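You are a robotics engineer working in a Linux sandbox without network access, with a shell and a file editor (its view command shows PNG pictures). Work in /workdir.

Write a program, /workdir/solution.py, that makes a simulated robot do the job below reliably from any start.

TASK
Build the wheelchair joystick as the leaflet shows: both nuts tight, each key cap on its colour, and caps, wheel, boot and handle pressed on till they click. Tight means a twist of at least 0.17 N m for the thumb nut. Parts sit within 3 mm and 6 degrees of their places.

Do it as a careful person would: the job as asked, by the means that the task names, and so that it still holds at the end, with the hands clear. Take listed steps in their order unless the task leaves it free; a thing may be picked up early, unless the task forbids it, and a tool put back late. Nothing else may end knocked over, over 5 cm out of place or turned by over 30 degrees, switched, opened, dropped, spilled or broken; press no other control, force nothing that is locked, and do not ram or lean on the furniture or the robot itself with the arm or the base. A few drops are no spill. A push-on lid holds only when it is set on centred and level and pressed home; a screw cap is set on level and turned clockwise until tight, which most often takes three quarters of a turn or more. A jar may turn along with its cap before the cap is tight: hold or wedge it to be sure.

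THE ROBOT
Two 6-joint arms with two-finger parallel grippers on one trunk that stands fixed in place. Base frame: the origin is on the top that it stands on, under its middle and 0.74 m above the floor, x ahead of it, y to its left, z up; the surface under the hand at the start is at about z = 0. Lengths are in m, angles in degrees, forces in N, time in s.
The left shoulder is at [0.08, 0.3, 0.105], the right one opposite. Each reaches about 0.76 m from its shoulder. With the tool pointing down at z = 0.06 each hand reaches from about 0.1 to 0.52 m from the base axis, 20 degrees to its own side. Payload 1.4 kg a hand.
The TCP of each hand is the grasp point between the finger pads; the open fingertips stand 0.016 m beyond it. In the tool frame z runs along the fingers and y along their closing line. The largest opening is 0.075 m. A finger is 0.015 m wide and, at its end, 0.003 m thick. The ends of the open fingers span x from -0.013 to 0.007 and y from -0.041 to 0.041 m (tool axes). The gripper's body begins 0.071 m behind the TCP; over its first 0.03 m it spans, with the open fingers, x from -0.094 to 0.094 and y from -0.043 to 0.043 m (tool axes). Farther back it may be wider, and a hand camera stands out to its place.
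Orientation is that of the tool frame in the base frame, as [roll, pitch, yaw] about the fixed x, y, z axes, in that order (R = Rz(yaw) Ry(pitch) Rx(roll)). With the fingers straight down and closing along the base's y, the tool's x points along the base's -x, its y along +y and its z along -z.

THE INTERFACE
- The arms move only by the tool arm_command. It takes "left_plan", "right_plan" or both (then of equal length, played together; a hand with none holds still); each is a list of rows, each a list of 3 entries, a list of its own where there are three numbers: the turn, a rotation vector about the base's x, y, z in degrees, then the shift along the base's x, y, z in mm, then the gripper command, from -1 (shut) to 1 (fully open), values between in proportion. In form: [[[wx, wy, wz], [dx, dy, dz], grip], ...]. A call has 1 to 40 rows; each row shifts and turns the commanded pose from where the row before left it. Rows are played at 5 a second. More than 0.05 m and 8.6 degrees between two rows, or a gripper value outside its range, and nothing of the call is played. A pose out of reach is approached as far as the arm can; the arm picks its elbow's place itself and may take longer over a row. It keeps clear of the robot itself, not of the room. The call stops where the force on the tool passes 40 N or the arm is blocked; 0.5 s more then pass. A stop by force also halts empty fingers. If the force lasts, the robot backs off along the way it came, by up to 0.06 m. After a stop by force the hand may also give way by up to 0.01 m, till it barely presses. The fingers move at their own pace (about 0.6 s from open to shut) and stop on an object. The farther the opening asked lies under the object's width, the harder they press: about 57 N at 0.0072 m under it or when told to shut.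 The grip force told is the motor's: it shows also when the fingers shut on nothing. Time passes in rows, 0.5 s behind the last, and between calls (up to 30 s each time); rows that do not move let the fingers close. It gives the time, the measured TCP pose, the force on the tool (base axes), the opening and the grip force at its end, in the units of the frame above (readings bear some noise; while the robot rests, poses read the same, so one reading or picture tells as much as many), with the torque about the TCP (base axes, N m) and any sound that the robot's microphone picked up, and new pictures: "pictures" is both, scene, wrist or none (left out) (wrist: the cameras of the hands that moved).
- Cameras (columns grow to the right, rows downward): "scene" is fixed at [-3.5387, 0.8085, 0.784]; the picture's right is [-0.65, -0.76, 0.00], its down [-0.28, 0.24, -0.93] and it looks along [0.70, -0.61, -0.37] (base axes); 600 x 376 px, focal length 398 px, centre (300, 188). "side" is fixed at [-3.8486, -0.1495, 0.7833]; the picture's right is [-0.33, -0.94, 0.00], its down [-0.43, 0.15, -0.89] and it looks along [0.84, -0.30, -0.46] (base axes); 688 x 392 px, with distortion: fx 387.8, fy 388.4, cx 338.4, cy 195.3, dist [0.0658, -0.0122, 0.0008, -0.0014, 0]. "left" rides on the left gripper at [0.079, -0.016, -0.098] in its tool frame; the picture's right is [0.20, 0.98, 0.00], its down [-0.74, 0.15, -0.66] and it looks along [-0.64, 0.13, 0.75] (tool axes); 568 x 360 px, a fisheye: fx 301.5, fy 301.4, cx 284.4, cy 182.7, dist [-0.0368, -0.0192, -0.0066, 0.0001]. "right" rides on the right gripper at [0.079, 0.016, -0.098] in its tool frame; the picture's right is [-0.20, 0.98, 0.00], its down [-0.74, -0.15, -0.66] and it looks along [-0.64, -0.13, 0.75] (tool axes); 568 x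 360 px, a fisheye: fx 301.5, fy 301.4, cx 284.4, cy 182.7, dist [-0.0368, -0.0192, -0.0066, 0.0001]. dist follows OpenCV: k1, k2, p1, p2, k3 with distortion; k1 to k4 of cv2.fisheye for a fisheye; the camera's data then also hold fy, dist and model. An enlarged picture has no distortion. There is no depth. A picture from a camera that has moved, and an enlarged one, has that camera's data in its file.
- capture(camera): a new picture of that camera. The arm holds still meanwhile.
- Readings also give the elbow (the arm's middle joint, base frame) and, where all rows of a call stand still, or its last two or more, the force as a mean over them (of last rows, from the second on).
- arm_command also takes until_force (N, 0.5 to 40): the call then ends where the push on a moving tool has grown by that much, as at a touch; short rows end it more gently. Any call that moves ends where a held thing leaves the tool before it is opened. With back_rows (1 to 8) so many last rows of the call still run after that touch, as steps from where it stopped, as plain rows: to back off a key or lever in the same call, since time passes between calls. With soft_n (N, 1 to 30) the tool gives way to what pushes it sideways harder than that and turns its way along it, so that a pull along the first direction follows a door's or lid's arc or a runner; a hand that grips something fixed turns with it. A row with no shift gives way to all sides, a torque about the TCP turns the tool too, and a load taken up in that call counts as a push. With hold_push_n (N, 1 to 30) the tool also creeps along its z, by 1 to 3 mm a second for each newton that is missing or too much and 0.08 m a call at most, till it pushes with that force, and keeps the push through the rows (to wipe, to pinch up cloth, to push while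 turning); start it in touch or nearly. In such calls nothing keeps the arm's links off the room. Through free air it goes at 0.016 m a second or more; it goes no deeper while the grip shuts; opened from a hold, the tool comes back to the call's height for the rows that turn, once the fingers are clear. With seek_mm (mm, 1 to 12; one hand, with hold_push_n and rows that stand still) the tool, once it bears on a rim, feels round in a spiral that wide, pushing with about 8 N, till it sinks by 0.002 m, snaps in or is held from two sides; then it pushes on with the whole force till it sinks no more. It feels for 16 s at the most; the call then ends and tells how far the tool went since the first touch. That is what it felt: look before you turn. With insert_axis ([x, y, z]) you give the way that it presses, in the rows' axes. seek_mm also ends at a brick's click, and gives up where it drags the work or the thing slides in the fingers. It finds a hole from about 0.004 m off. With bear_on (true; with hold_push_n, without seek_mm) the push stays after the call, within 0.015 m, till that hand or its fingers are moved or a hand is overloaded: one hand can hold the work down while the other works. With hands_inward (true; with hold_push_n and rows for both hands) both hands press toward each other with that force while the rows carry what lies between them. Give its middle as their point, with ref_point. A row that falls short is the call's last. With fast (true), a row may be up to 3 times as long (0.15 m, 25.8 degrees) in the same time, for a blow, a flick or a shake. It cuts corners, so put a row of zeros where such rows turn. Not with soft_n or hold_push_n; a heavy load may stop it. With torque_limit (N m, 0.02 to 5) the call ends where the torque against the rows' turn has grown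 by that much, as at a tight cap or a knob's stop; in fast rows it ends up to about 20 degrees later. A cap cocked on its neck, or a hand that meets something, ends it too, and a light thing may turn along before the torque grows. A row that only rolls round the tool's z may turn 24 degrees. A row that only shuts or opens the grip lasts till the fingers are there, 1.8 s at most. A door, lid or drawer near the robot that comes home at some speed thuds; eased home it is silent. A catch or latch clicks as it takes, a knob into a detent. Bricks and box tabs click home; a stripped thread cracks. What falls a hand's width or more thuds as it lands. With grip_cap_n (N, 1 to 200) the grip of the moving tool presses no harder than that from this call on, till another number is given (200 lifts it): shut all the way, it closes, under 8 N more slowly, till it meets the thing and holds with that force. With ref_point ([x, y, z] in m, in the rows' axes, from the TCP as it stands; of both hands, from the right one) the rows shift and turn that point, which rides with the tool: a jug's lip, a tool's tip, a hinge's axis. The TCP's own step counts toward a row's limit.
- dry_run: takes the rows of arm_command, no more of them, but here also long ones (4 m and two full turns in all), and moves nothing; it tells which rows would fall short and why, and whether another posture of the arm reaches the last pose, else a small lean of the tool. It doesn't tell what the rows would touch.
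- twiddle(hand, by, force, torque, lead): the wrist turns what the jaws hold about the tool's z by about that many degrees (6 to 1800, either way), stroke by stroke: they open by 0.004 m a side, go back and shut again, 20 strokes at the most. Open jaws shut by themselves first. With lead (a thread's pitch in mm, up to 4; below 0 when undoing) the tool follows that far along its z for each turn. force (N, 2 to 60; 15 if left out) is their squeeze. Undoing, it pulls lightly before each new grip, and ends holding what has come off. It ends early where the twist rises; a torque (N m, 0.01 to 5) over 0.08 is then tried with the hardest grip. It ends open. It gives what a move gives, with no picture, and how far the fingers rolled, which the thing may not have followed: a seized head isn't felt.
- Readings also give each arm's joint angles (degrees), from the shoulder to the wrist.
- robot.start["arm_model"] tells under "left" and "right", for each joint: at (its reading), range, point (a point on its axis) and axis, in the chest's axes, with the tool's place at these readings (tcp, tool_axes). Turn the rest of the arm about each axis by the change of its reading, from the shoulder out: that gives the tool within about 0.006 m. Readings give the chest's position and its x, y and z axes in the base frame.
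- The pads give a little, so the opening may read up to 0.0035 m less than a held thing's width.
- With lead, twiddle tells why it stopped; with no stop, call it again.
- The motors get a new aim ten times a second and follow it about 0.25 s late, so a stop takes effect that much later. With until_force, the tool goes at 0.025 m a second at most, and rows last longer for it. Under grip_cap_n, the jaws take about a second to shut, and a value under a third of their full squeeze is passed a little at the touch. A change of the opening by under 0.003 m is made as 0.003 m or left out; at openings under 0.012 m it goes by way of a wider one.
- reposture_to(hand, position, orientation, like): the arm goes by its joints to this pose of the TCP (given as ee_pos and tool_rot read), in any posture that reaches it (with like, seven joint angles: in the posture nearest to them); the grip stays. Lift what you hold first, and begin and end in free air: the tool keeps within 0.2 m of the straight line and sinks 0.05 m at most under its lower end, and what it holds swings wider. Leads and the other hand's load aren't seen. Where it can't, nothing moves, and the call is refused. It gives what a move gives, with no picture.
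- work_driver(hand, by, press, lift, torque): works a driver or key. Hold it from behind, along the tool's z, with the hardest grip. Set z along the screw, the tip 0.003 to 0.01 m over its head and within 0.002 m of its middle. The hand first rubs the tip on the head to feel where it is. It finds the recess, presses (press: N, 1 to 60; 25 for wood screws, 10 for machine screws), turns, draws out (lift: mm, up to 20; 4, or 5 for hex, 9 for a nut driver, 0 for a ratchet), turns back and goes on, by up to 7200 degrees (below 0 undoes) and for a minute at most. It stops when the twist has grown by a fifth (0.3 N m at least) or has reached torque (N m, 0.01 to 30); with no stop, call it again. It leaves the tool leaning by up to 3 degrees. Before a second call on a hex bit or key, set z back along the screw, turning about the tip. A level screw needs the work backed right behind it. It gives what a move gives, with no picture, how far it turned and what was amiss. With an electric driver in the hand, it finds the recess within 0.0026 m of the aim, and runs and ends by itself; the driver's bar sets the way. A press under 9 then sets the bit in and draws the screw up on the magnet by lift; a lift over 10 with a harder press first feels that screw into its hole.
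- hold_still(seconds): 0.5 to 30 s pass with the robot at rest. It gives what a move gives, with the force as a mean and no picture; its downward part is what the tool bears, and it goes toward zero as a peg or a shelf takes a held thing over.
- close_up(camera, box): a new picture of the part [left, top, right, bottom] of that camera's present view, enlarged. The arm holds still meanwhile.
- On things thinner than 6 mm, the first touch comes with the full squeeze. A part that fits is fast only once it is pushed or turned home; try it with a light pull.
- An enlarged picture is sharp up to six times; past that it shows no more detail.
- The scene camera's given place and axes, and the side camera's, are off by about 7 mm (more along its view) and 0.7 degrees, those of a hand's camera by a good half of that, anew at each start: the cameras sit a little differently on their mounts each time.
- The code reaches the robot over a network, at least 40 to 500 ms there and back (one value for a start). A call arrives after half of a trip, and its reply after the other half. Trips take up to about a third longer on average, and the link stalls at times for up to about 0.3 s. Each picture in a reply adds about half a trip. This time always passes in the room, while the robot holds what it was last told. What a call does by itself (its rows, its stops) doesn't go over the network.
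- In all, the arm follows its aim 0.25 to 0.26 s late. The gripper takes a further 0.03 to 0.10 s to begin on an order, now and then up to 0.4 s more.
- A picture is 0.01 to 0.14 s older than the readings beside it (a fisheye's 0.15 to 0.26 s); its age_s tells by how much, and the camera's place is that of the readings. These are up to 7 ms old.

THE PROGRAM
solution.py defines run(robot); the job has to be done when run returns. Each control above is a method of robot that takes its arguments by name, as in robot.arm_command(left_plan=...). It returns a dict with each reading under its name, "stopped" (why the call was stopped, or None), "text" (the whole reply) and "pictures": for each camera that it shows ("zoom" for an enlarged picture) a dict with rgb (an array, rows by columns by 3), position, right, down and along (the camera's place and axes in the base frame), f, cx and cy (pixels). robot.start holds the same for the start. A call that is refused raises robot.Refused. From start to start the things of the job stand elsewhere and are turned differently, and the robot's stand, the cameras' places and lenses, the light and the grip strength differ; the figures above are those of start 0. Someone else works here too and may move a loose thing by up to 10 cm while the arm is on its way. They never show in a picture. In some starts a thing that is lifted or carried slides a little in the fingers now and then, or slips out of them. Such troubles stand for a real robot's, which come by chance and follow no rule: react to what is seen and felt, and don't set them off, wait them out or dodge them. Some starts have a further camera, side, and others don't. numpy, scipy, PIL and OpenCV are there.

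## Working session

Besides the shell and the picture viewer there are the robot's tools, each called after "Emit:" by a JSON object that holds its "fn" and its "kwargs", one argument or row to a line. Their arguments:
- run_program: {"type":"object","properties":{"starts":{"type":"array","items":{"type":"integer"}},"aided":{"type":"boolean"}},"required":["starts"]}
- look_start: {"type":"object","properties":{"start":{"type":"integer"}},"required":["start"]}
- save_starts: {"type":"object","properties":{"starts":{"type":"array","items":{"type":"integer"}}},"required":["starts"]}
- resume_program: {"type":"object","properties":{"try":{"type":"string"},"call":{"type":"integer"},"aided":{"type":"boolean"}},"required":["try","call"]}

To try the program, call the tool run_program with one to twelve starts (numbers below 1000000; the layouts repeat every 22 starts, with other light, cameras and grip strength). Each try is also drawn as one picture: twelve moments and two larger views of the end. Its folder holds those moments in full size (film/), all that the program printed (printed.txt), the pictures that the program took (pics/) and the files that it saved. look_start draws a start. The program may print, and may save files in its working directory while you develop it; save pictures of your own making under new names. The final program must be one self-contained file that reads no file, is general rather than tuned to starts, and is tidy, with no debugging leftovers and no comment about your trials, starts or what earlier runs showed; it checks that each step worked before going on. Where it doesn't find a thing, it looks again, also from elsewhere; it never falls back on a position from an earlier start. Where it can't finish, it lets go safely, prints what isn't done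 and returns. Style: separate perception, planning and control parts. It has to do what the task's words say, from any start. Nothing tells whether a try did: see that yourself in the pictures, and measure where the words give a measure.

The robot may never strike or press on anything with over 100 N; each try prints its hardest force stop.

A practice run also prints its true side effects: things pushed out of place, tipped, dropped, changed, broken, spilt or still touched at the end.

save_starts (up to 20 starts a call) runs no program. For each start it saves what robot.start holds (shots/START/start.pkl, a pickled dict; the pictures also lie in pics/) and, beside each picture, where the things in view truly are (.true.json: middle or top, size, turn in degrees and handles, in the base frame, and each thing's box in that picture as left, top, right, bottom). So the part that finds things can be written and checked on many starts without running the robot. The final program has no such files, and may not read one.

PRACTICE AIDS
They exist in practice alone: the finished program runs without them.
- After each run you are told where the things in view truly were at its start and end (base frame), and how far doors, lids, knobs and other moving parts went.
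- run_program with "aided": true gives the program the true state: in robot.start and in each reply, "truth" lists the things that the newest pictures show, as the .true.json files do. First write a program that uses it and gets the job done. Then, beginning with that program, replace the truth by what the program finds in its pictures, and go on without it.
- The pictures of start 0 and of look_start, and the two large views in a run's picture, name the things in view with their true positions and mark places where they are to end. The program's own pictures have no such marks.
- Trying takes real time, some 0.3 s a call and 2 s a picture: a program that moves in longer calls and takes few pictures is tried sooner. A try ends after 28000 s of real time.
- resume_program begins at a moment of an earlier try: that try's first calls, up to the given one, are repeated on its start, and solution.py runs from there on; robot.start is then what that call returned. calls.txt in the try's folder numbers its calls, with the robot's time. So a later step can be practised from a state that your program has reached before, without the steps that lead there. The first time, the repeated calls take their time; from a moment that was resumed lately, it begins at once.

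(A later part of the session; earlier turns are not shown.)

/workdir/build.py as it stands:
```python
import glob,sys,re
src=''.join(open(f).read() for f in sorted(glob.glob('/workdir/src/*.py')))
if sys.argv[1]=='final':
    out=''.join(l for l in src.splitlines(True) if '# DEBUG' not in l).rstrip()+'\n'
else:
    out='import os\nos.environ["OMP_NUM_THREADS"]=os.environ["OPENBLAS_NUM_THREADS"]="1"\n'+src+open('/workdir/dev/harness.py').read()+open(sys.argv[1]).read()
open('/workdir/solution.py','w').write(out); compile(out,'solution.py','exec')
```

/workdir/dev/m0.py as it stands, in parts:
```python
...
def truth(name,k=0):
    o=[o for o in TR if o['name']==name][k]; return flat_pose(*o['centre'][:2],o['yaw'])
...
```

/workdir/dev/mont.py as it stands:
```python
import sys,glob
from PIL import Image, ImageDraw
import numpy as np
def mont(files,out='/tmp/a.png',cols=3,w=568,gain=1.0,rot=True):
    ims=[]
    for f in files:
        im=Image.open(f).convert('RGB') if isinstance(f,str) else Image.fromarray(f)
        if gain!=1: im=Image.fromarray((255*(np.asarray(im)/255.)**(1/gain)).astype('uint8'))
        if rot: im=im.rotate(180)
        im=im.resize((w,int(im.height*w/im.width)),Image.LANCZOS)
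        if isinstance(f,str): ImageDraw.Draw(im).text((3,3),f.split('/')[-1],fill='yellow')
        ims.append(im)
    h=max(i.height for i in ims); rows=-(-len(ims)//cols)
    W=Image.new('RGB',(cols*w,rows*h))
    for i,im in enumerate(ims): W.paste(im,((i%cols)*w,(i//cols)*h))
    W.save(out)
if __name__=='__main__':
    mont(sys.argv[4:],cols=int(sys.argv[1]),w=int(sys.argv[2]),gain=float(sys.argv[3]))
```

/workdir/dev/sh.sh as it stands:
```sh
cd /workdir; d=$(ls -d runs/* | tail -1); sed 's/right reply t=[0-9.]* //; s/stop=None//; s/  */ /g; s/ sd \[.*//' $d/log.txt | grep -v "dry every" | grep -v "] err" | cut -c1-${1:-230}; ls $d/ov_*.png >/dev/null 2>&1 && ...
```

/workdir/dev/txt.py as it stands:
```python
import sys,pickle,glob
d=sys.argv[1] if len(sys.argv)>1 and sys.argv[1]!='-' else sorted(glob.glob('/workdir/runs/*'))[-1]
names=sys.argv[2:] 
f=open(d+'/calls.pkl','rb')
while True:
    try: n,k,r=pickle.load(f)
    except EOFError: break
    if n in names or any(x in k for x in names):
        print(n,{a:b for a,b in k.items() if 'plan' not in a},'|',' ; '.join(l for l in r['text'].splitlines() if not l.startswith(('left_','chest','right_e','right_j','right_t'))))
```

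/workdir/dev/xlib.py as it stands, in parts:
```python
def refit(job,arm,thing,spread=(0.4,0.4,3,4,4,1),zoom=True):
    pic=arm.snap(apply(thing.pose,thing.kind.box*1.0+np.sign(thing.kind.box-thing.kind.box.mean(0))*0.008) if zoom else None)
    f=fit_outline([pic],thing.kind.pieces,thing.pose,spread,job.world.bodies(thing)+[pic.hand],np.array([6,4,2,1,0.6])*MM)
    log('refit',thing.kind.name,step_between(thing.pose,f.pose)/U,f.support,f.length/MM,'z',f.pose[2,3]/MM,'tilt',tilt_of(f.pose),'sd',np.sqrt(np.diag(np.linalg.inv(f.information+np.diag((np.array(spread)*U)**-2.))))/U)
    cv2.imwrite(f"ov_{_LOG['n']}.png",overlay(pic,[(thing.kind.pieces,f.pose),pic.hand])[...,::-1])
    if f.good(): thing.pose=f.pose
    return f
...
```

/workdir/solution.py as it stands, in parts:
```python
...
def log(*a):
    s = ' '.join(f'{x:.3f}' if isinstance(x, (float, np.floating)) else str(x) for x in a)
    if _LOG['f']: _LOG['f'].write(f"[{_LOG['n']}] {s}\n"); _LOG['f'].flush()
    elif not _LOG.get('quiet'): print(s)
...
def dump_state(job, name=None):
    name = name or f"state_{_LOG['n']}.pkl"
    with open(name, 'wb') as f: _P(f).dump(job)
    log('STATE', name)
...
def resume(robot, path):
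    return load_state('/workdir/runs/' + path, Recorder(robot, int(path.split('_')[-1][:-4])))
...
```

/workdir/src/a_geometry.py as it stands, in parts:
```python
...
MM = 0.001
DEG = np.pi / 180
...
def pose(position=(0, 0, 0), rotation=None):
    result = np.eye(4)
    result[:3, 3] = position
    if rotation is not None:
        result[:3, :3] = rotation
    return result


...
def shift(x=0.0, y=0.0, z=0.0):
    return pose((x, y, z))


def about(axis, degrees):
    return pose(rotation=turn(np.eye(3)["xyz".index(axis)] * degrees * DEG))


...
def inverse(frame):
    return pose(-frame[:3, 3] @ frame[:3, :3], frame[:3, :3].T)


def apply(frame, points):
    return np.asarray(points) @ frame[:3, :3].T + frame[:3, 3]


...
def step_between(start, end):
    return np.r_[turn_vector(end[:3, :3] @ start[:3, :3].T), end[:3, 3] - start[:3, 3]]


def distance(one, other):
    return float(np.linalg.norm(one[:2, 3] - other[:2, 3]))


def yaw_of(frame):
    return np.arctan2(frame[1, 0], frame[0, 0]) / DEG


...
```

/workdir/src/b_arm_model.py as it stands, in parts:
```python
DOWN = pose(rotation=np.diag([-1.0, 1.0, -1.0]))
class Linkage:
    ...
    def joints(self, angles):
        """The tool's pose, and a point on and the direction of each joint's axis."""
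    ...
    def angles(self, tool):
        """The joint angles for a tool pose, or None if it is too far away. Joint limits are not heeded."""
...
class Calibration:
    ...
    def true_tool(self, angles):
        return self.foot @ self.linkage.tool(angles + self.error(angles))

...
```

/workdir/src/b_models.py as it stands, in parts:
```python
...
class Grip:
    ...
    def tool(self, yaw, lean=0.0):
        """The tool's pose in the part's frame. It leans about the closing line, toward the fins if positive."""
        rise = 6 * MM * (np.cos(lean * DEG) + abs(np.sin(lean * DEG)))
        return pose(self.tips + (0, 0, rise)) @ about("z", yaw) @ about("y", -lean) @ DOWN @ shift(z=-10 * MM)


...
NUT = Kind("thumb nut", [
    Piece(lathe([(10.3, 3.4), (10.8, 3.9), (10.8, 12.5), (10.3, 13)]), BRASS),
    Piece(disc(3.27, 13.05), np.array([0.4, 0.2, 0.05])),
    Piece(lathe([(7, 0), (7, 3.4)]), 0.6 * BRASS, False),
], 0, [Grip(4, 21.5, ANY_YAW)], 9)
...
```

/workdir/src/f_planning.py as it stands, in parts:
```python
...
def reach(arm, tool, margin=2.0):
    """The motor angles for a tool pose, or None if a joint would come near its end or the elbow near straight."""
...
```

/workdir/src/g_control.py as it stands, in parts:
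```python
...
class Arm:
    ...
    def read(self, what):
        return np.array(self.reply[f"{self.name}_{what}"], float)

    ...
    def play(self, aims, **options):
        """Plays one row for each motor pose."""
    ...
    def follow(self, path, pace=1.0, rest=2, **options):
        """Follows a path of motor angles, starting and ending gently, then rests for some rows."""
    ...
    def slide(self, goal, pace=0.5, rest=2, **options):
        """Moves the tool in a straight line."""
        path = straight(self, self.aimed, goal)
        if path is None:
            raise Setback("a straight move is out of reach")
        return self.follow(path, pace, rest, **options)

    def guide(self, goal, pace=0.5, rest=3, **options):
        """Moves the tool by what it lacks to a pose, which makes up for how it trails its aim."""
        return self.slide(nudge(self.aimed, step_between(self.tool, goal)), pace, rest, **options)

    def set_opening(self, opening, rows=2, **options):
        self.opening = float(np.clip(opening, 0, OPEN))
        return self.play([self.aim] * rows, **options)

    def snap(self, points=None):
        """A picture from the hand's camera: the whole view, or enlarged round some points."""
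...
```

Emit:
{"fn": "resume_program", "kwargs": {
  "try": "017_start0",
  "call": 182,
  "aided": true
}}

```text
start 0: the program ran to its end; ended at 473 s after 37 calls; force stops 0; side effects: jp nut1 is still touched; picture: runs/020_start0/film.png
truly, at the start (base frame, m): joystick case middle [0.325, -0.176, 0.028], turned -42.0 degrees; stick unit middle [0.326, 0.008, 0.043], turned -148.0 degrees; circuit board middle [0.197, -0.264, 0.01], turned -77.0 degrees; joystick cover middle [0.17, 0.143, 0.01], turned 47.0 degrees; thumb nut middle [0.382, -0.024, 0.007], turned 34.0 degrees; key cap middle [0.542, -0.228, 0.006], turned -103.0 degrees; key cap middle [0.278, -0.427, 0.006], turned 45.0 degrees; key cap middle [0.234, -0.186, 0.006], turned -28.0 degrees; speed wheel middle [0.341, -0.057, 0.008], turned -101.0 degrees; rubber boot middle [0.424, -0.304, 0.013], turned 68.0 degrees; stick handle middle [0.522, -0.163, 0.014], turned -64.0 degrees; calculator middle [0.24, 0.382, 0.01], turned -53.0 degrees; joystick leaflet middle [0.555, 0.013, 0.133], turned -47.0 degrees
truly, at the end (base frame, m): joystick case middle [0.238, -0.529, 0.028], turned -77.0 degrees; stick unit middle [0.245, -0.559, 0.047], turned 13.0 degrees; joystick cover middle [0.239, -0.53, 0.044], turned -77.0 degrees; thumb nut middle [0.146, -0.341, 0.007], turned 114.0 degrees; thumb nut middle [0.221, -0.454, 0.054], turned 6.0 degrees; key cap middle [0.278, -0.427, 0.006], turned 45.0 degrees; key cap middle [0.234, -0.186, 0.006], turned -28.0 degrees; speed wheel middle [0.341, -0.057, 0.008], turned -101.0 degrees; rubber boot middle [0.424, -0.304, 0.013], turned 68.0 degrees; calculator middle [0.24, 0.382, 0.01], turned -53.0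 degrees
```

```bash
cd /workdir && sh dev/sh.sh 200 8 | grep -v "w=3[0-9]"
```

```text
[183] z=68.6 lag=[-0.09 -0.08 -0. -0.34 -0.34 1.32] F=[-0.3 -0.4 1.4] Tz=[0.03 0.06 0. ] w=21 gf=57.0 
[184] z=68.5 lag=[-0.02 -0.41 1.12 -0.09 0.78 1.72] F=[0.5 0.7 0.8] Tz=[-0.22 -0.14 0.06] w=21 gf=56.6 
[184] roll 87.200 moved [ 0.19 0.48 -98.9 0.28 1.16 -0.07]
[187] refit thumb nut [ 0.01 -0.01 0. 0.43 0.69 -0.14] 0.899 80.878 z 49.095 tilt 0.014
[187] off [-0.67 0.01 -0. 1.66 3.23 2.72]
[188] hold [ 0.42 0. 19.78]
[189] z=68.8 lag=[ 0.21 -0.33 -0.27 -0.73 -1.35 -0.63] F=[ 1.1 -1.1 -0.6] Tz=[ 0.03 0.02 -0.02] w=20 gf=56.9 
[189] [([0.273, -0.526, 0.028], -50.0, [0.0, 0.055]), ([0.223, -0.467, 0.056], -79.0, [0.05, 0.063])]
[190] z=68.5 lag=[ 0.38 -0.02 0.63 -0.5 0.7 -0.49] F=[0. 0.6 0.4] Tz=[-0.15 -0.22 -0.01] w=20 gf=57.0 
[190] roll 88.800 moved [ 0.08 -0.42 160.91 0.2 1.98 -0.23]
[193] refit thumb nut [ 0. 0. 0. -0.21 -0.08 -0.11] 0.814 73.460 z 48.652 tilt 0.006
[193] off [-0.12 -0.23 0. 0.49 2.59 0.49]
[194] hold [-0.35 0. 19.95]
[195] z=69.0 lag=[ 0.11 0.03 0.03 -1.02 -1.7 -0.34] F=[ 0.7 0.8 -0.1] Tz=[ 0.15 0.18 -0.03] w=21 gf=56.9 
[195] [([0.268, -0.527, 0.028], -54.0, [0.0, 0.055]), ([0.224, -0.464, 0.056], 82.0, [0.049, 0.062])]
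[196] z=68.6 lag=[ 0.62 -0.04 1.22 -1.45 2.12 -0.43] F=[-0.6 0.7 0.4] Tz=[-0.08 -0.17 0.1 ] w=21 gf=57.1 
[196] roll 88.500 moved [ -0.03 -0.49 161.18 -0.36 3.78 -0.39]
[199] refit thumb nut [-0.01 0.01 0. -0.3 0.19 -0.35] 0.809 69.203 z 48.311 tilt 0.008
[199] off [ 0.01 0.02 0. -0.64 3.6 0.44]
[200] hold [-0.37 0. 20.72]
[201] z=69.1 lag=[ 0.2 -0.11 -0.08 -1.35 -2.24 -0.13] F=[ 1.7 -1.2 0.3] Tz=[0.03 0.06 0. ] w=20 gf=57.0 
[201] [([0.257, -0.529, 0.028], -63.0, [0.0, 0.055]), ([0.223, -0.46, 0.055], -117.0, [0.049, 0.062])]
[202] z=68.6 lag=[ 0.26 -0.16 0.43 -0.14 0.56 -0.17] F=[ 0.2 -0.1 0.8] Tz=[ 0.07 -0.01 0.03] w=20 gf=57.3 
[202] roll 89.700 moved [ -0.25 -0.23 160.51 1.14 2.67 -0.45]
[205] refit thumb nut [-0.01 -0. -0. -1.26 -0.53 -0.39] 0.815 68.606 z 47.492 tilt 0.007
[205] off [-0.03 -0.08 0. -0.18 1.31 0.12]
[206] hold [-0.05 0. 20.62]
[207] z=67.9 lag=[ 0.16 0.09 -0.08 -1.33 -1.62 -0.87] F=[ 0.1 -0.9 0.7] Tz=[0.04 0.01 0.01] w=21 gf=56.8 
[207] [([0.252, -0.53, 0.028], -67.0, [0.0, 0.055]), ([0.222, -0.459, 0.055], 44.0, [0.048, 0.061])]
[208] z=67.6 lag=[ 0.31 -0.19 0.53 -0.78 0.61 -0.72] F=[ 0.1 1.3 -0.4] Tz=[-0.02 -0.05 0.01] w=21 gf=56.8 
[208] roll 89.600 moved [ -0.13 -0.31 160.6 0.55 2.17 -0.29]
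[211] refit thumb nut [-0.01 -0. 0. -0.43 0.27 -0.2 ] 0.845 71.868 z 46.810 tilt 0.006
[211] off [ 0.02 0.23 0. -0.15 1.77 0.34]
[212] hold [-0.47 0. 20.46]
[213] z=67.3 lag=[ 0.08 -0.01 -0.08 -1.65 -1.2 -1.25] F=[-0.7 -0.3 -0.3] Tz=[0.02 0.02 0.01] w=20 gf=56.9 
[213] [([0.246, -0.529, 0.028], -72.0, [0.0, 0.055]), ([0.222, -0.456, 0.054], -155.0, [0.048, 0.061])]
[214] z=67.2 lag=[ 0.37 -0.24 0.73 -0.89 1.28 -0.97] F=[ 1.3 -0.3 0.5] Tz=[ 0.09 -0.1 0.02] w=20 gf=56.6 
[214] roll 89.700 moved [ 0.42 -0.41 160.8 0.78 2.42 -0.1 ]
[217] refit thumb nut [ 0.01 -0. 0. -0.49 0.28 -0.33] 0.902 81.367 z 46.380 tilt 0.006
[217] off [-0.13 -0.29 0. -0.81 2.77 -1.17]
[218] hold [-0.43 0. 20.39]
[219] z=66.7 lag=[ 0.16 0.13 -0.09 -0.79 -1.24 -0.13] F=[ 0.6 -1.1 0.7] Tz=[0.19 0.15 0.01] w=20 gf=56.9 
[219] [([0.238, -0.529, 0.028], -77.0, [0.0, 0.055]), ([0.221, -0.454, 0.054], 6.0, [0.047, 0.06])]
[219] STATE state_219.pkl
```

```bash
cd /workdir && cat > dev/x6.py <<'E'
exec(open('/workdir/dev/xlib.py').read())
def show(a,t0):
    an=a.linkage.angles(a.told); tool,points,axes=a.linkage.joints(an)
    J=np.c_[axes,np.cross(axes,tool[:3,3]-points)]
    tau=-J@np.r_[a.read('wrist_torque'),a.read('mean force')]; dq=a.aim_angles-an
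    log('   moved',step_between(t0,a.tool)/U,'tau',tau,'dq',dq/DEG,'kp',tau/dq)
def run(robot):
    job=resume(robot,'020_start0/state_219.pkl'); a=job.right; r=a.robot
    t0=a.tool; aim0=a.aim
    a.play([a.aim]*15,hold_push_n=10); show(a,t0)
    a.play([a.aim]*5); show(a,t0)
    a.play([a.aim]*15,hold_push_n=25); show(a,t0)
    a.play([a.aim]*5); show(a,t0)
    r.arm_command(right_plan=[[[0,0,0],[0,0,2],-1]]*2+[[[0,0,0],[0,0,-2],-1]]*2)
    a.play([a.aim]*5); show(a,t0)
    a.play([shift(z=-k*3*MM)@aim0 for k in range(1,9)]+[shift(z=-24*MM)@aim0]*4); show(a,t0)
    a.play([shift(z=-k*3*MM)@aim0 for k in range(7,-1,-1)]+[aim0]*4); show(a,t0)
    log([x[1:3]+x[4:] for x in truth(job,'nut','case') if x[1][2]>0.02])
E
python3 build.py dev/x6.py
```

```text
(no output)
```

Emit:
{"fn": "resume_program", "kwargs": {
  "try": "020_start0",
  "call": 219,
  "aided": true
}}

```text
start 0: the program crashed; ended at 489 s after 7 calls; force stops 1, the hardest at 43 N; side effects: jp nut1 is still touched; picture: runs/021_start0/film.png
truly, at the start (base frame, m): joystick case middle [0.325, -0.176, 0.028], turned -42.0 degrees; stick unit middle [0.326, 0.008, 0.043], turned -148.0 degrees; circuit board middle [0.197, -0.264, 0.01], turned -77.0 degrees; joystick cover middle [0.17, 0.143, 0.01], turned 47.0 degrees; thumb nut middle [0.382, -0.024, 0.007], turned 34.0 degrees; key cap middle [0.542, -0.228, 0.006], turned -103.0 degrees; key cap middle [0.278, -0.427, 0.006], turned 45.0 degrees; key cap middle [0.234, -0.186, 0.006], turned -28.0 degrees; speed wheel middle [0.341, -0.057, 0.008], turned -101.0 degrees; rubber boot middle [0.424, -0.304, 0.013], turned 68.0 degrees; stick handle middle [0.522, -0.163, 0.014], turned -64.0 degrees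; calculator middle [0.24, 0.382, 0.01], turned -53.0 degrees; joystick leaflet middle [0.555, 0.013, 0.133], turned -47.0 degrees
truly, at the end (base frame, m): joystick case middle [0.234, -0.528, 0.028], turned -75.0 degrees; stick unit middle [0.243, -0.557, 0.047], turned 15.0 degrees; joystick cover middle [0.236, -0.528, 0.044], turned -75.0 degrees; thumb nut middle [0.146, -0.341, 0.007], turned 114.0 degrees; thumb nut middle [0.215, -0.453, 0.054], turned 6.0 degrees; key cap middle [0.234, -0.186, 0.006], turned -28.0 degrees; speed wheel middle [0.341, -0.057, 0.008], turned -101.0 degrees; calculator middle [0.24, 0.382, 0.01], turned -53.0 degrees
Traceback (most recent call last):
  File "solution.py", line 1498, in run
    a.play([shift(z=-k*3*MM)@aim0 for k in range(1,9)]+[shift(z=-24*MM)@aim0]*4); show(a,t0)
                                                                                  ~~~~^^^^^^
  File "solution.py", line 1487, in show
    tau=-J@np.r_[a.read('wrist_torque'),a.read('mean force')]; dq=a.aim_angles-an
                                        ~~~~~~^^^^^^^^^^^^^^
  File "solution.py", line 1237, in read
    return np.array(self.reply[f"{self.name}_{what}"], float)
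                    ~~~~~~~~~~^^^^^^^^^^^^^^^^^^^^^^^
KeyError: 'right_mean force'
```

```bash
cd /workdir && sh dev/sh.sh 250 8; python3 dev/txt.py - hold_push_n
```

```text
[220] z=65.8 lag=[-0.1 -0.05 -0.07 -1.39 -2.04 -0.93] F=[ 1.7 0.2 12.6] Tz=[0.47 0.31 0. ] w=20 gf=57.3 
[220] moved [-0.26 -0.18 0.02 -0.59 -0.74 -0.9 ] tau [-0.26 1.7 2.75 0.04 0.2 0.12] dq [ 0.61 0.05 -0.27 0.34 0.03 0.54] kp [ -24.15 2099.08 -588.28 6.78 395.57 12.75]
[221] z=65.8 lag=[-0.1 -0.05 -0.07 -1.39 -2.14 -0.93] F=[ 2.3 -0.1 11.7] Tz=[0.35 0.18 0.01] w=20 gf=56.6 
[221] moved [-0.26 -0.18 0.02 -0.59 -0.84 -0.9 ] tau [-0.36 2.11 3.2 0.2 0.22 0.12] dq [ 0.63 0.03 -0.26 0.34 0.03 0.56] kp [ -32.7 3562.98 -709.66 32.89 451.49 12.23]
[222] z=63.0 lag=[-0.86 -0.23 -0.05 -2.19 -2.04 -3.53] F=[ 0.8 4.3 25. ] Tz=[ 0.59 0.31 -0.01] w=20 gf=57.3 
[222] moved [-1.03 -0.32 0.07 -1.43 -0.75 -3.68] tau [-0.66 4.14 5.17 -0.56 0.38 0.01] dq [ 0.31 0.58 -1.43 1.52 0.59 0.3 ] kp [-122.63 410.54 -207.42 -21.31 37.34 2.35]
[223] z=63.0 lag=[-0.92 -0.31 -0.04 -2.19 -2.24 -3.53] F=[ 1. 4.1 24. ] Tz=[0.54 0.29 0. ] w=20 gf=57.2 
[223] moved [-1.09 -0.4 0.07 -1.43 -0.94 -3.71] tau [-0.77 4.41 5.35 -0.65 0.39 -0. ] dq [ 0.35 0.65 -1.49 1.61 0.59 0.34] kp [-126.12 389.36 -205.76 -23.11 37.37 -0.56]
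[225] z=62.9 lag=[-1. -0.24 -0.04 -2.19 -2.54 -3.63] F=[ 0.8 4.1 24.9] Tz=[0.52 0.25 0.04] w=20 gf=57.4 
[225] moved [-1.16 -0.33 0.08 -1.44 -1.24 -3.82] tau [-0.81 4.32 5.12 -0.71 0.34 0.02] dq [ 0.34 0.59 -1.49 1.66 0.69 0.34] kp [-136.78 417.24 -196.67 -24.4 27.83 2.54]
[226] z=66.0 lag=[-1.08 0.81 0.02 -7.29 -0.74 23.37] F=[-0.1 1.9 3.1] Tz=[-0.13 -0.09 0.03] w=20 gf=57.0 stop=stopped in row 7 (right hand): the force on the tool passed its limit at 43 N (the readings are from after the stop); the commanded pose is 
arm_command {'hold_push_n': 10} | clock: 476.5 ; right_force: [1.7, 0.2, 12.6] ; right_mean force: [1.99, -0.45, 10.59] ; right_wrist_torque: [0.47, 0.31, 0.0] ; right_width: 0.0204 ; right_grasp_force: 57.3 ; right joints allow a turn about the tool's z of: [220.0, -30.0]
arm_command {'hold_push_n': 25} | clock: 481.9 ; right_force: [0.8, 4.3, 25.0] ; right_mean force: [0.87, 3.36, 23.57] ; right_wrist_torque: [0.59, 0.31, -0.01] ; right_width: 0.0204 ; right_grasp_force: 57.3 ; right joints allow a turn about the tool's z of: [220.0, -30.0]
```

```bash
cd /workdir && grep -o "stop=stopped.*" runs/021_start0/log.txt | cut -c1-600; cat > dev/x6.py <<'E'
exec(open('/workdir/dev/xlib.py').read())
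def show(a,t0):
    an=a.linkage.angles(a.told); tool,points,axes=a.linkage.joints(an)
    J=np.c_[axes,np.cross(axes,tool[:3,3]-points)]
    tau=-J@np.r_[a.read('wrist_torque'),a.read('force')]; dq=a.aim_angles-an
    log('   moved',step_between(t0,a.tool)/U,'tau',tau,'dq',dq/DEG,'kp',tau/dq)
def run(robot):
    job=resume(robot,'020_start0/state_219.pkl'); a=job.right; r=a.robot
    t0=a.tool; aim0=a.aim; an0=a.aim_angles
    for z in (8,16,24,16,8,0):
        a.slide(shift(z=-z*MM)@a.calibration.true_tool(an0),0.2,4); show(a,t0)
    tool,points,axes=a.linkage.joints(an0); J=np.c_[axes,np.cross(axes,tool[:3,3]-points)]
    for f in (10,20,30,15,0):
        a.follow([an0+J@np.r_[0,0,0,0,0,-f]/np.array([80,80,80,30,10,10])],0.2,4); show(a,t0)
    log([x[1:3]+x[4:] for x in truth(job,'nut','case') if x[1][2]>0.02])
E
python3 build.py dev/x6.py
```

```text
stop=stopped in row 7 (right hand): the force on the tool passed its limit at 43 N (the readings are from after the stop); the commanded pose is now the measured one {'stops so far': '1, the hardest at 43 N', 'stopped in row 7 (right hand)': 'the force on the tool passed its limit at 43 N (the readings are from after the stop); the commanded pose is now the measured one'}
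```

Emit:
{"fn": "resume_program", "kwargs": {
  "try": "020_start0",
  "call": 219,
  "aided": true
}}

```text
start 0: the program ran to its end; ended at 500 s after 11 calls; force stops 0; side effects: jp nut1 is still touched; picture: runs/022_start0/film.png
truly, at the start (base frame, m): joystick case middle [0.325, -0.176, 0.028], turned -42.0 degrees; stick unit middle [0.326, 0.008, 0.043], turned -148.0 degrees; circuit board middle [0.197, -0.264, 0.01], turned -77.0 degrees; joystick cover middle [0.17, 0.143, 0.01], turned 47.0 degrees; thumb nut middle [0.382, -0.024, 0.007], turned 34.0 degrees; key cap middle [0.542, -0.228, 0.006], turned -103.0 degrees; key cap middle [0.278, -0.427, 0.006], turned 45.0 degrees; key cap middle [0.234, -0.186, 0.006], turned -28.0 degrees; speed wheel middle [0.341, -0.057, 0.008], turned -101.0 degrees; rubber boot middle [0.424, -0.304, 0.013], turned 68.0 degrees; stick handle middle [0.522, -0.163, 0.014], turned -64.0 degrees; calculator middle [0.24, 0.382, 0.01], turned -53.0 degrees; joystick leaflet middle [0.555, 0.013, 0.133], turned -47.0 degrees
truly, at the end (base frame, m): joystick case middle [0.238, -0.529, 0.028], turned -77.0 degrees; stick unit middle [0.245, -0.558, 0.047], turned 13.0 degrees; joystick cover middle [0.239, -0.529, 0.044], turned -77.0 degrees; thumb nut middle [0.146, -0.341, 0.007], turned 114.0 degrees; thumb nut middle [0.221, -0.454, 0.054], turned 5.0 degrees; key cap middle [0.234, -0.186, 0.006], turned -28.0 degrees; speed wheel middle [0.341, -0.057, 0.008], turned -101.0 degrees; rubber boot middle [0.424, -0.304, 0.013], turned 68.0 degrees; calculator middle [0.24, 0.382, 0.01], turned -53.0 degrees
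```

```bash
cd /workdir && sh dev/sh.sh 250 8
```

```text
[220] z=66.1 lag=[-0.25 -0.09 0.03 -1.3 -1.71 7.45] F=[ 0.6 -0.1 7.7] Tz=[ 0.45 0.28 -0.01] w=20 gf=57.3 
[220] moved [-0.4 -0.19 0.12 -0.61 -0.47 -0.64] tau [-0.07 1.1 1.66 -0.27 0.13 0.04] dq [ 0.44 0.65 1.18 -1.6 0.14 0.48] kp [-9.4 96.49 80.35 9.67 54.02 5.2 ]
[221] z=65.5 lag=[-0.31 -0.17 0.04 -1.27 -1.74 15. ] F=[ 2.1 0.8 14.3] Tz=[0.38 0.19 0.01] w=20 gf=56.9 
[221] moved [-0.46 -0.27 0.13 -0.61 -0.56 -1.16] tau [-0.48 2.58 3.69 0.1 0.22 0.11] dq [ 0.44 1.23 2.5 -3.39 0.14 0.48] kp [-62.88 120.12 84.71 -1.65 87.58 12.47]
[222] z=64.7 lag=[-0.86 -0.4 -0.04 -1.73 -1.87 22.36] F=[ 1. 3.1 19.7] Tz=[0.51 0.29 0.02] w=20 gf=56.5 
[222] moved [-1.01 -0.46 0.06 -1.14 -0.76 -2.01] tau [-0.68 3.43 4.32 -0.48 0.25 0.04] dq [ 0.28 2.28 3.33 -4.8 0.49 0.27] kp [-139.15 86.44 74.41 5.74 29.08 9.19]
[223] z=65.2 lag=[-0.85 -0.39 -0.04 -1.77 -2.04 14.8 ] F=[ 0.5 2. 12.5] Tz=[0.39 0.21 0.02] w=20 gf=57.4 
[223] moved [-1.01 -0.46 0.06 -1.14 -0.86 -1.51] tau [-0.42 2.12 2.65 -0.39 0.12 0.03] dq [ 0.32 1.7 1.99 -2.89 0.49 0.31] kp [-74.96 71.44 76.13 7.8 14.51 5.43]
[224] z=65.6 lag=[-0.85 -0.38 -0.04 -1.7 -2.11 7.15] F=[-0.9 1.9 6.6] Tz=[0.16 0.11 0. ] w=20 gf=56.8 
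[224] moved [-1.01 -0.46 0.06 -1.04 -0.87 -1.11] tau [-0.15 1.1 1.01 -0.52 0.1 -0.06] dq [ 0.33 1.18 0.6 -0.99 0.49 0.31] kp [-26.96 53.19 95.66 30.36 11.16 -10.43]
[225] z=66.1 lag=[-0.59 -0.2 0.04 -2.03 -1.49 -0.5 ] F=[-1.5 2.5 -0.4] Tz=[-0.21 -0.1 0.03] w=20 gf=57.2 
[225] moved [-0.74 -0.29 0.15 -1.32 -0.17 -0.63] tau [-0.18 0.03 -0.67 -0.43 -0.1 -0.09] dq [ 0.33 0.65 -0.72 0.58 0.37 0.39] kp [-31.48 2.67 52.84 -42.27 -16.23 -13.47]
[226] z=65.4 lag=[ -3.94 -1.24 -0.11 2.94 -13.86 13.82] F=[-0.9 0.1 10.1] Tz=[-0.03 -0.02 0.04] w=20 gf=57.1 
[226] moved [ 0.22 -0.06 -0.11 -1.23 0.69 -1.26] tau [ 0.09 2.04 2.36 -0.08 0.59 0.03] dq [0.64 1.41 1.59 0.18 2.64 0.58] kp [ 8.1 82.79 85.18 -26.18 12.81 2.66]
[227] z=64.4 lag=[ -8.06 -2.47 0.13 8.55 -26.82 26.6 ] F=[ 1.3 -0.4 18.5] Tz=[ 0.07 0.06 -0.04] w=20 gf=57.0 
[227] moved [ 0.42 0.04 -0.12 -1.42 1.59 -2.29] tau [-0.11 3.67 4.98 0.35 0.84 0.06] dq [0.56 2.78 3.26 0.39 5.46 0.62] kp [-11.02 75.8 87.54 51.86 8.79 5.14]
[228] z=60.4 lag=[-11.62 -3.01 0.79 12.43 -40.01 34.73] F=[ 0. -1.4 25. ] Tz=[-0.02 0.09 -0.01] w=20 gf=57.0 
[228] moved [ 1.18 0.8 0.04 -3.88 2.92 -6.3 ] tau [0.23 4.92 6.36 0.19 1.5 0.06] dq [0.8 3.65 4.6 0.54 8.21 1.15] kp [16.23 77.31 79.24 19.84 10.46 2.96]
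[229] z=64.6 lag=[ -5.92 -1.66 -0.01 5.65 -20.22 20.03] F=[-1. -0.1 13.7] Tz=[ 0.02 -0.04 0. ] w=20 gf=57.1 
[229] moved [ 0.4 0.18 -0.12 -1.32 1.18 -2.07] tau [ 0.18 2.75 3.25 -0.07 0.76 -0.01] dq [0.56 1.88 2.51 0.2 4.09 0.55] kp [ 18.15 83.62 74.35 -20.96 10.6 -0.89]
[230] z=66.3 lag=[ 0.16 0.13 0.01 -1.39 -1.34 -0.53] F=[-0.2 1.5 -0.4] Tz=[-0.02 -0.02 0.01] w=20 gf=56.9 
[230] moved [ 0.01 -0.01 0.1 -0.58 -0.06 -0.41] tau [-0.22 -0.09 -0.36 -0.21 -0.2 -0.04] dq [ 0.55 -0.1 -0.02 -0.05 -0.09 0.56] kp [-22.67 49.32 847.18 246.5 123.06 -3.95]
[230] [([0.238, -0.529, 0.028], -77.0, [0.0, 0.055]), ([0.221, -0.454, 0.054], 5.0, [0.047, 0.06])]
```

```bash
cd /workdir && cat >> dev/xlib.py <<'E'
GIVE=1/np.array([80,80,80,10,10,10])
def loaded(a,an,f):
    tool,points,axes=a.linkage.joints(an)
    return an-f*np.cross(axes,tool[:3,3]-points)[:,2]*(GIVE+a.calibration.SAG+a.calibration.values[6:12])
def push(a,an,f0,f1,rate=4,rest=2):
    n=int(abs(f1-f0)/rate)+1
    aims=[a.linkage.tool(loaded(a,an,f)) for f in np.linspace(f0,f1,n+1)[1:]]
    return a.play(aims+aims[-1:]*rest)
def spin(a,start,by,drop=0,step=6,f=0,**k):
    n=int(abs(by)/step)+1
    path=[reach(a,shift(z=-drop*i/n)@start@about('z',by*i/n),0) for i in range(0,n+1)]
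    if f: push(a,path[0],0,f,rest=1)
    aims=[a.linkage.tool(loaded(a,an,f)) for an in path[1:]]
    st=a.play(aims+aims[-1:]*2,**k)
    if f and not st: push(a,path[-1],f,0,8,rest=1)
    return st
E
cat > dev/x5.py <<'E'
exec(open('/workdir/dev/xlib.py').read())
def run(robot):
    job=resume(robot,'020_start0/state_219.pkl'); a=job.right; r=a.robot; t00=time.time()
    nut=min((t for t in job.world.things if t.kind is NUT),key=lambda t:distance(t.pose,a.tool)); hold=inverse(a.tool)@nut.pose; hold[1,3]=0
    for k in range(8):
        t=a.tool; st=spin(a,a.aimed,200,0.5*MM,f=8,torque_limit=0.15); log('moved',step_between(t,a.tool)/U)
        nut.pose=pose(apply(a.tool,hold[:3,3]))
        log([x[1:3]+x[4:] for x in truth(job,'nut','case') if x[1][2]>0.02])
        if st: break
        a.set_opening(32*MM,1)
        spin(a,a.aimed,-200,step=8)
        refit(job,a,nut,(0.2,0.2,0.1,2,2,0.7))
        t=a.tool; goal=pose(nut.pose[:3,3]+(0,0,20*MM),(about('z',yaw_of(t)-180)@DOWN)[:3,:3]); log('off',step_between(t,goal)/U); a.guide(goal)
        hold=inverse(a.tool)@nut.pose; hold[1,3]=0; log('hold',hold[:3,3]/MM)
        a.set_opening(0,1)
    a.snap(); log([t for t in r.last['truth'] if 'nut' in t['name']], time.time()-t00)
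    dump_state(job)
E
python3 build.py dev/x5.py
```

```text
(no output)
```

Emit:
{"fn": "resume_program", "kwargs": {
  "try": "020_start0",
  "call": 219,
  "aided": true
}}

```text
start 0: the program ran to its end; ended at 605 s after 43 calls; force stops 0; side effects: jp nut1 is still touched; picture: runs/023_start0/film.png
truly, at the start (base frame, m): joystick case middle [0.325, -0.176, 0.028], turned -42.0 degrees; stick unit middle [0.326, 0.008, 0.043], turned -148.0 degrees; circuit board middle [0.197, -0.264, 0.01], turned -77.0 degrees; joystick cover middle [0.17, 0.143, 0.01], turned 47.0 degrees; thumb nut middle [0.382, -0.024, 0.007], turned 34.0 degrees; key cap middle [0.542, -0.228, 0.006], turned -103.0 degrees; key cap middle [0.278, -0.427, 0.006], turned 45.0 degrees; key cap middle [0.234, -0.186, 0.006], turned -28.0 degrees; speed wheel middle [0.341, -0.057, 0.008], turned -101.0 degrees; rubber boot middle [0.424, -0.304, 0.013], turned 68.0 degrees; stick handle middle [0.522, -0.163, 0.014], turned -64.0 degrees; calculator middle [0.24, 0.382, 0.01], turned -53.0 degrees; joystick leaflet middle [0.555, 0.013, 0.133], turned -47.0 degrees
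truly, at the end (base frame, m): joystick case middle [0.234, -0.526, 0.028], turned -78.0 degrees; joystick cover middle [0.234, -0.527, 0.044], turned -78.0 degrees; thumb nut middle [0.146, -0.341, 0.007], turned 114.0 degrees; thumb nut middle [0.218, -0.451, 0.051], turned -21.0 degrees; key cap middle [0.278, -0.427, 0.006], turned 45.0 degrees; rubber boot middle [0.424, -0.304, 0.013], turned 68.0 degrees; calculator middle [0.24, 0.382, 0.01], turned -53.0 degrees
```

```bash
cd /workdir && sh dev/sh.sh 450 8 | grep -v "w=3[0-9]"
```

```text
[220] z=65.7 lag=[ -3.76 -1.11 0.15 3.26 -14.87 12.98] F=[ 0.7 -0.2 8.1] Tz=[ 0. 0.2 -0.02] w=20 gf=56.9 
[221] z=65.2 lag=[-2.11 -3.41 0.08 10.9 -8.75 12.31] F=[ 0.3 -1.1 8.7] Tz=[0.19 0.17 0.05] w=20 gf=57.2 
[222] z=65.7 lag=[ 0. -0.04 0.14 -0.55 -0.69 -0.54] F=[ 0. -0.9 0.4] Tz=[0.08 0.09 0.03] w=20 gf=56.7 
[222] moved [ 0.18 0.24 160.22 0.19 0.56 -0.96]
[222] [([0.238, -0.529, 0.028], -77.0, [0.0, 0.055]), ([0.22, -0.454, 0.053], 166.0, [0.046, 0.059])]
[225] refit thumb nut [ 0.01 0. 0. -0.92 -0.59 0.07] 0.876 79.170 z 45.490 tilt 0.010
[225] off [-0.15 -0.02 -0. -0.44 0.22 0.58]
[226] hold [ 0.09 0. 20.1 ]
[227] z=65.6 lag=[ 0.37 -0.08 -0.08 -0.89 -1.6 -1.26] F=[-0.4 -0.3 0. ] Tz=[ 0.02 -0.02 -0.03] w=21 gf=56.7 
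[228] z=64.5 lag=[ -3.65 -1.26 0.05 4.46 -13.97 11.76] F=[-0.6 -0.8 8.9] Tz=[ 0.09 -0.01 0. ] w=21 gf=57.4 
[229] z=64.1 lag=[-2.04 -3.2 0.18 10.51 -9.18 11.15] F=[ 1.1 -1.3 8.4] Tz=[0.09 0.21 0. ] w=20 gf=56.3 
[230] z=64.9 lag=[ 0.04 0.25 0.04 -0.24 -0.93 -1.38] F=[-0.2 -0.9 0. ] Tz=[-0.01 0.06 -0.01] w=20 gf=56.7 
[230] moved [ 0.28 0.33 160.14 0.51 0.6 -0.64]
[230] [([0.237, -0.528, 0.028], -77.0, [0.0, 0.055]), ([0.22, -0.453, 0.052], -33.0, [0.046, 0.059])]
[233] refit thumb nut [-0. -0.02 -0. -0.33 0.16 0.12] 0.818 73.707 z 44.944 tilt 0.016
[233] off [ 0.08 -0.08 0. 0.76 -0.26 0.26]
[234] hold [-0.36 0. 19.64]
[235] z=64.7 lag=[ 0.09 0.08 -0.38 -2.3 -1. -1.83] F=[ 2.3 -0.3 0.5] Tz=[-0.05 0.03 -0.07] w=20 gf=57.6 
[236] z=63.8 lag=[ -3.77 -1.07 -0.15 2.88 -13.52 11.37] F=[-1.7 1. 6.6] Tz=[-0.21 -0.06 0.03] w=20 gf=56.5 
[237] z=63.2 lag=[-2.17 -3.3 0.08 10.61 -8.21 10.61] F=[ 0.5 -1. 8.4] Tz=[0.37 0.12 0.04] w=20 gf=56.9 
[238] z=64.3 lag=[ 0.02 0.13 -0.07 -1.26 -0.24 -1.74] F=[ 0.2 -0.3 -0.5] Tz=[0.08 0.05 0.05] w=20 gf=57.0 
[238] moved [ 0.32 0.33 160.32 0.97 0.71 -0.43]
[238] [([0.237, -0.528, 0.028], -77.0, [0.0, 0.055]), ([0.22, -0.453, 0.052], 126.0, [0.045, 0.058])]
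[241] refit thumb nut [ 0. -0. 0. 0.03 0.1 -0.04] 0.890 80.273 z 44.581 tilt 0.004
[241] off [-0.07 0.04 -0. -1.43 1.15 0.37]
[242] hold [-0.37 0. 19.62]
[243] z=64.2 lag=[ 0.23 -0.18 0.02 -0.7 -1.96 -2.12] F=[ 0.6 -1.1 -0.6] Tz=[ 0.01 0.07 -0.01] w=21 gf=56.9 
[244] z=63.0 lag=[ -3.82 -1.43 0.25 4.63 -14.16 10.8 ] F=[ 1.6 -2.9 8.8] Tz=[0.21 0.12 0.04] w=21 gf=57.2 
[245] z=62.7 lag=[-2.13 -3.35 -0.01 11.1 -8.76 10.2 ] F=[ 2.3 -1.7 7.7] Tz=[0.3 0.28 0.01] w=21 gf=57.1 
[246] z=63.6 lag=[-0.02 -0. -0.06 -0.2 -1.17 -2.14] F=[ 1. -1.1 0.3] Tz=[ 0.16 0.12 -0.01] w=21 gf=56.6 
[246] moved [ -0.13 0.35 159.93 0.39 0.73 -0.52]
[246] [([0.236, -0.527, 0.028], -77.0, [0.0, 0.055]), ([0.219, -0.452, 0.051], -74.0, [0.045, 0.058])]
[249] refit thumb nut [ 0.01 -0.01 0. 0.19 0.44 -0.09] 0.894 80.828 z 43.926 tilt 0.010
[249] off [ 0.07 0.06 -0. -0.13 0.17 0.55]
[250] hold [ 0. 0. 20.25]
[251] z=64.2 lag=[ 0.17 -0.06 -0.19 -0.6 -1.46 -2.06] F=[-0.1 -0.1 -0.2] Tz=[-0.14 -0.1 -0.03] w=20 gf=56.7 
[252] z=63.3 lag=[ -3.79 -1.33 -0.05 3.52 -14.38 11. ] F=[1.1 1. 9.8] Tz=[-0.13 0. 0. ] w=20 gf=56.7 
[253] z=62.3 lag=[-2.03 -3.32 0.38 10.91 -8.55 9.69] F=[-0.1 0.1 8.2] Tz=[-0.14 -0.02 0.03] w=20 gf=57.3 
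[254] z=63.5 lag=[-0.18 -0.01 0.04 -0.2 -0.78 -2.19] F=[-0.1 0. -0.3] Tz=[ 0.11 0.04 -0.02] w=20 gf=57.1 
[254] moved [ 0.3 0.34 160.24 0.3 0.67 -0.69]
[254] [([0.236, -0.527, 0.028], -77.0, [0.0, 0.055]), ([0.219, -0.452, 0.051], 86.0, [0.044, 0.057])]
[257] refit thumb nut [ 0. -0.01 -0. 0.13 0.06 0.08] 0.926 83.562 z 43.360 tilt 0.012
[257] off [-0.18 -0.26 0. 0.28 0.15 0.07]
[258] hold [-0.38 0. 19.91]
[259] z=63.0 lag=[ 0.2 -0.12 0.02 -1.14 -0.86 -2.72] F=[-0.4 -0.2 0. ] Tz=[-0.06 -0.07 -0.02] w=21 gf=56.8 
[260] z=62.2 lag=[ -3.86 -1.4 0.15 4.03 -13.51 10.49] F=[ 0.1 -0.8 8.7] Tz=[0.16 0.08 0.03] w=21 gf=57.0 
[261] z=63.0 lag=[ 1.8 2. 92.48 12.38 -8.22 9.73] F=[-0.2 -0.1 -0.1] Tz=[ 0. -0.04 -0.07] w=21 gf=57.1 stop=stopped in row 19 (right hand): the torque grew by the amount asked; the commanded pose is now the measured one {'stopped in row 19 (right hand)': 'the torque grew by the amount asked; the commanded pose is now the measured one'}
[261] moved [ -0.23 -0.03 -107.22 -1.19 0.95 -0.01]
[261] [([0.234, -0.526, 0.028], -78.0, [0.0, 0.055]), ([0.218, -0.451, 0.051], -21.0, [0.044, 0.057])]
[262] [{'name': 'thumb nut', 'centre': [0.146, -0.341, 0.007], 'size': [0.021, 0.022, 0.013], 'yaw': 114.0, 'tilt': 0, 'foot_top_z': [0.0, 0.013]}, {'name': 'thumb nut', 'centre': [0.218, -0.451, 0.051], 'size': [0.021, 0.022, 0.013], 'yaw': -21.0, 'tilt': 0, 'foot_top_z': [0.044, 0.057]}] 160.096
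[262] STATE state_262.pkl
```

```bash
cd /workdir && cat > dev/x6.py <<'E'
exec(open('/workdir/dev/xlib.py').read())
def run(robot):
    job=resume(robot,'023_start0/state_262.pkl'); a=job.right; r=a.robot
    t0=a.aimed; push(a,a.aim_angles,0,25); t1=a.tool
    for by in (1,2,3,4,5,6,8,10,13,16,20):
        a.play([a.linkage.tool(loaded(a,reach(a,t0@about('z',by),0),25))]*4)
        log('      by',by,'turned',step_between(t1,a.tool)[2]/DEG, 'J6 lead',(a.aim_angles-a.linkage.angles(a.told))[5]/DEG)
    a.snap(); log([x[1:3]+x[4:] for x in truth(job,'nut','case') if x[1][2]>0.02])
E
python3 build.py dev/x6.py
```

```text
(no output)
```

Emit:
{"fn": "resume_program", "kwargs": {
  "try": "023_start0",
  "call": 262,
  "aided": true
}}

```text
start 0: the program ran to its end; ended at 625 s after 13 calls; force stops 0; side effects: jp nut1 is still touched; picture: runs/024_start0/film.png
truly, at the start (base frame, m): joystick case middle [0.325, -0.176, 0.028], turned -42.0 degrees; stick unit middle [0.326, 0.008, 0.043], turned -148.0 degrees; circuit board middle [0.197, -0.264, 0.01], turned -77.0 degrees; joystick cover middle [0.17, 0.143, 0.01], turned 47.0 degrees; thumb nut middle [0.382, -0.024, 0.007], turned 34.0 degrees; key cap middle [0.542, -0.228, 0.006], turned -103.0 degrees; key cap middle [0.278, -0.427, 0.006], turned 45.0 degrees; key cap middle [0.234, -0.186, 0.006], turned -28.0 degrees; speed wheel middle [0.341, -0.057, 0.008], turned -101.0 degrees; rubber boot middle [0.424, -0.304, 0.013], turned 68.0 degrees; stick handle middle [0.522, -0.163, 0.014], turned -64.0 degrees; calculator middle [0.24, 0.382, 0.01], turned -53.0 degrees; joystick leaflet middle [0.555, 0.013, 0.133], turned -47.0 degrees
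truly, at the end (base frame, m): joystick case middle [0.234, -0.526, 0.027], turned -78.0 degrees; stick unit middle [0.24, -0.556, 0.047], turned 12.0 degrees; joystick cover middle [0.234, -0.526, 0.043], turned -78.0 degrees; thumb nut middle [0.146, -0.341, 0.007], turned 114.0 degrees; thumb nut middle [0.218, -0.45, 0.05], turned -37.0 degrees; key cap middle [0.278, -0.427, 0.006], turned 45.0 degrees; rubber boot middle [0.424, -0.304, 0.013], turned 68.0 degrees; calculator middle [0.24, 0.382, 0.01], turned -53.0 degrees
```

```bash
cd /workdir && sh dev/sh.sh 450 8 | sed 's/lag=\[[^]]*\]//'
```

```text
[263] z=59.9  F=[-0.5 -0.2 26. ] Tz=[0.1 0.06 0. ] w=21 gf=57.3 
[264] z=60.1  F=[ 0.1 -0.6 25.4] Tz=[ 0.1 -0.05 0.05] w=21 gf=56.9 
[264] by 1 turned -0.200 J6 lead 1.166
[265] z=59.9  F=[-0.5 -0.9 25.6] Tz=[ 0.19 -0.08 0.1 ] w=21 gf=57.3 
[265] by 2 turned -0.500 J6 lead 1.780
[266] z=59.8  F=[ 0. -1.5 24.7] Tz=[ 0.18 -0.07 0.12] w=21 gf=57.2 
[266] by 3 turned -1.299 J6 lead 1.996
[267] z=59.9  F=[-0.1 -1.2 25.3] Tz=[ 0.16 -0.07 0.17] w=21 gf=57.4 
[267] by 4 turned -2.099 J6 lead 2.243
[268] z=59.7  F=[ 0.5 -1.2 25.4] Tz=[ 0.15 -0.06 0.15] w=21 gf=57.2 
[268] by 5 turned -3.298 J6 lead 2.085
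[269] z=59.8  F=[ 0.1 -0.9 25.7] Tz=[0.04 0.02 0.18] w=21 gf=56.8 
[269] by 6 turned -4.097 J6 lead 2.254
[270] z=59.8  F=[ 0. -1.6 24.8] Tz=[ 0.15 -0.11 0.21] w=21 gf=57.4 
[270] by 8 turned -5.996 J6 lead 2.220
[271] z=59.7  F=[ 0. -1.5 25.1] Tz=[ 0.15 -0.06 0.22] w=21 gf=57.2 
[271] by 10 turned -7.894 J6 lead 2.331
[272] z=59.7  F=[-0.6 -1.6 24.4] Tz=[ 0.13 -0.05 0.23] w=21 gf=56.7 
[272] by 13 turned -10.391 J6 lead 2.697
[273] z=59.8  F=[-0.4 -0.9 25.1] Tz=[ 0.13 -0.15 0.23] w=21 gf=57.0 
[273] by 16 turned -13.388 J6 lead 2.694
[274] z=59.5  F=[-0.1 -2.3 25. ] Tz=[ 0.15 -0.18 0.28] w=21 gf=57.1 
[274] by 20 turned -17.184 J6 lead 2.767
[275] [([0.234, -0.526, 0.027], -78.0, [0.0, 0.055]), ([0.218, -0.45, 0.05], -37.0, [0.044, 0.057])]
```

```bash
cd /workdir && cat > dev/x6.py <<'E'
exec(open('/workdir/dev/xlib.py').read())
def run(robot):
    job=resume(robot,'023_start0/state_262.pkl'); a=job.right; r=a.robot
    t0=a.aimed; t1=a.tool
    st=spin(a,t0,60,step=3,f=22,torque_limit=0.28); log('turned',step_between(t1,a.tool)[2]/DEG)
    a.snap(); log([x[1:3]+x[4:] for x in truth(job,'nut','case') if x[1][2]>0.02]); dump_state(job)
    t0=a.aimed; push(a,a.aim_angles,0,33)
    for by in (10,20,30,40,50,60):
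        a.play([a.linkage.tool(loaded(a,reach(a,t0@about('z',b),0),33)) for b in (by-7,by-4,by,by,by)])
        log('      by',by,'turned',step_between(t1,a.tool)[2]/DEG)
    a.snap(); log([x[1:3]+x[4:] for x in truth(job,'nut','case') if x[1][2]>0.02])
E
python3 build.py dev/x6.py
```

```text
(no output)
```

Emit:
{"fn": "resume_program", "kwargs": {
  "try": "023_start0",
  "call": 262,
  "aided": true
}}

```text
start 0: the program ran to its end; ended at 623 s after 11 calls; force stops 0; side effects: jp cover is still touched; jp nut1 is still touched; picture: runs/025_start0/film.png
truly, at the start (base frame, m): joystick case middle [0.325, -0.176, 0.028], turned -42.0 degrees; stick unit middle [0.326, 0.008, 0.043], turned -148.0 degrees; circuit board middle [0.197, -0.264, 0.01], turned -77.0 degrees; joystick cover middle [0.17, 0.143, 0.01], turned 47.0 degrees; thumb nut middle [0.382, -0.024, 0.007], turned 34.0 degrees; key cap middle [0.542, -0.228, 0.006], turned -103.0 degrees; key cap middle [0.278, -0.427, 0.006], turned 45.0 degrees; key cap middle [0.234, -0.186, 0.006], turned -28.0 degrees; speed wheel middle [0.341, -0.057, 0.008], turned -101.0 degrees; rubber boot middle [0.424, -0.304, 0.013], turned 68.0 degrees; stick handle middle [0.522, -0.163, 0.014], turned -64.0 degrees; calculator middle [0.24, 0.382, 0.01], turned -53.0 degrees; joystick leaflet middle [0.555, 0.013, 0.133], turned -47.0 degrees
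truly, at the end (base frame, m): joystick case middle [0.233, -0.525, 0.027], turned -78.0 degrees; stick unit middle [0.24, -0.555, 0.047], turned 13.0 degrees; joystick cover middle [0.234, -0.526, 0.043], turned -78.0 degrees; thumb nut middle [0.146, -0.341, 0.007], turned 114.0 degrees; thumb nut middle [0.217, -0.45, 0.05], turned -63.0 degrees; key cap middle [0.278, -0.427, 0.006], turned 45.0 degrees; calculator middle [0.24, 0.382, 0.01], turned -53.0 degrees
```

```bash
cd /workdir && sh dev/sh.sh 250 8 | sed 's/lag=\[[^]]*\]//'
```

```text
[263] z=61.0  F=[ 0.1 -1.2 23.5] Tz=[ 0.19 0.02 -0.01] w=21 gf=56.4 
[264] z=63.5  F=[0.5 0.5 1.1] Tz=[-0.05 0. 0.04] w=21 gf=56.6 stop=stopped in row 4 (right hand): the torque grew by the amount asked; the commanded pose is now the measured one {'stopped in row 4 (right hand
[264] turned -4.595
[265] [([0.234, -0.526, 0.028], -77.0, [0.0, 0.056]), ([0.216, -0.451, 0.051], -26.0, [0.044, 0.058])]
[265] STATE state_265.pkl
[266] z=56.8  F=[-1.3 -1. 32.6] Tz=[ 0.14 -0.05 0.04] w=21 gf=57.4 
[267] z=56.9  F=[-0.1 -1.9 32.2] Tz=[ 0.22 -0.19 0.24] w=21 gf=57.2 
[267] by 10 turned -12.593
[268] z=56.4  F=[-0.1 -1.6 32.6] Tz=[ 0.2 -0.21 0.3 ] w=21 gf=57.2 
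[268] by 20 turned -22.285
[269] z=54.7  F=[ 0.5 -1.2 31.3] Tz=[ 0.13 -0.18 0.17] w=20 gf=57.2 
[269] by 30 turned -33.571
[270] z=53.7  F=[-0.2 -0.7 31.5] Tz=[ 0.02 -0.27 0.14] w=20 gf=57.1 
[270] by 40 turned -43.564
[271] z=53.6  F=[ 1.3 -1.5 31.2] Tz=[ 0.15 -0.19 0.18] w=20 gf=57.2 
[271] by 50 turned -53.427
[272] z=52.9  F=[-0.8 -1.1 30.5] Tz=[-0.11 -0.62 0.28] w=20 gf=56.7 
[272] by 60 turned -62.203
[273] [([0.233, -0.525, 0.027], -78.0, [0.0, 0.055]), ([0.217, -0.45, 0.05], -63.0, [0.044, 0.057])]
```

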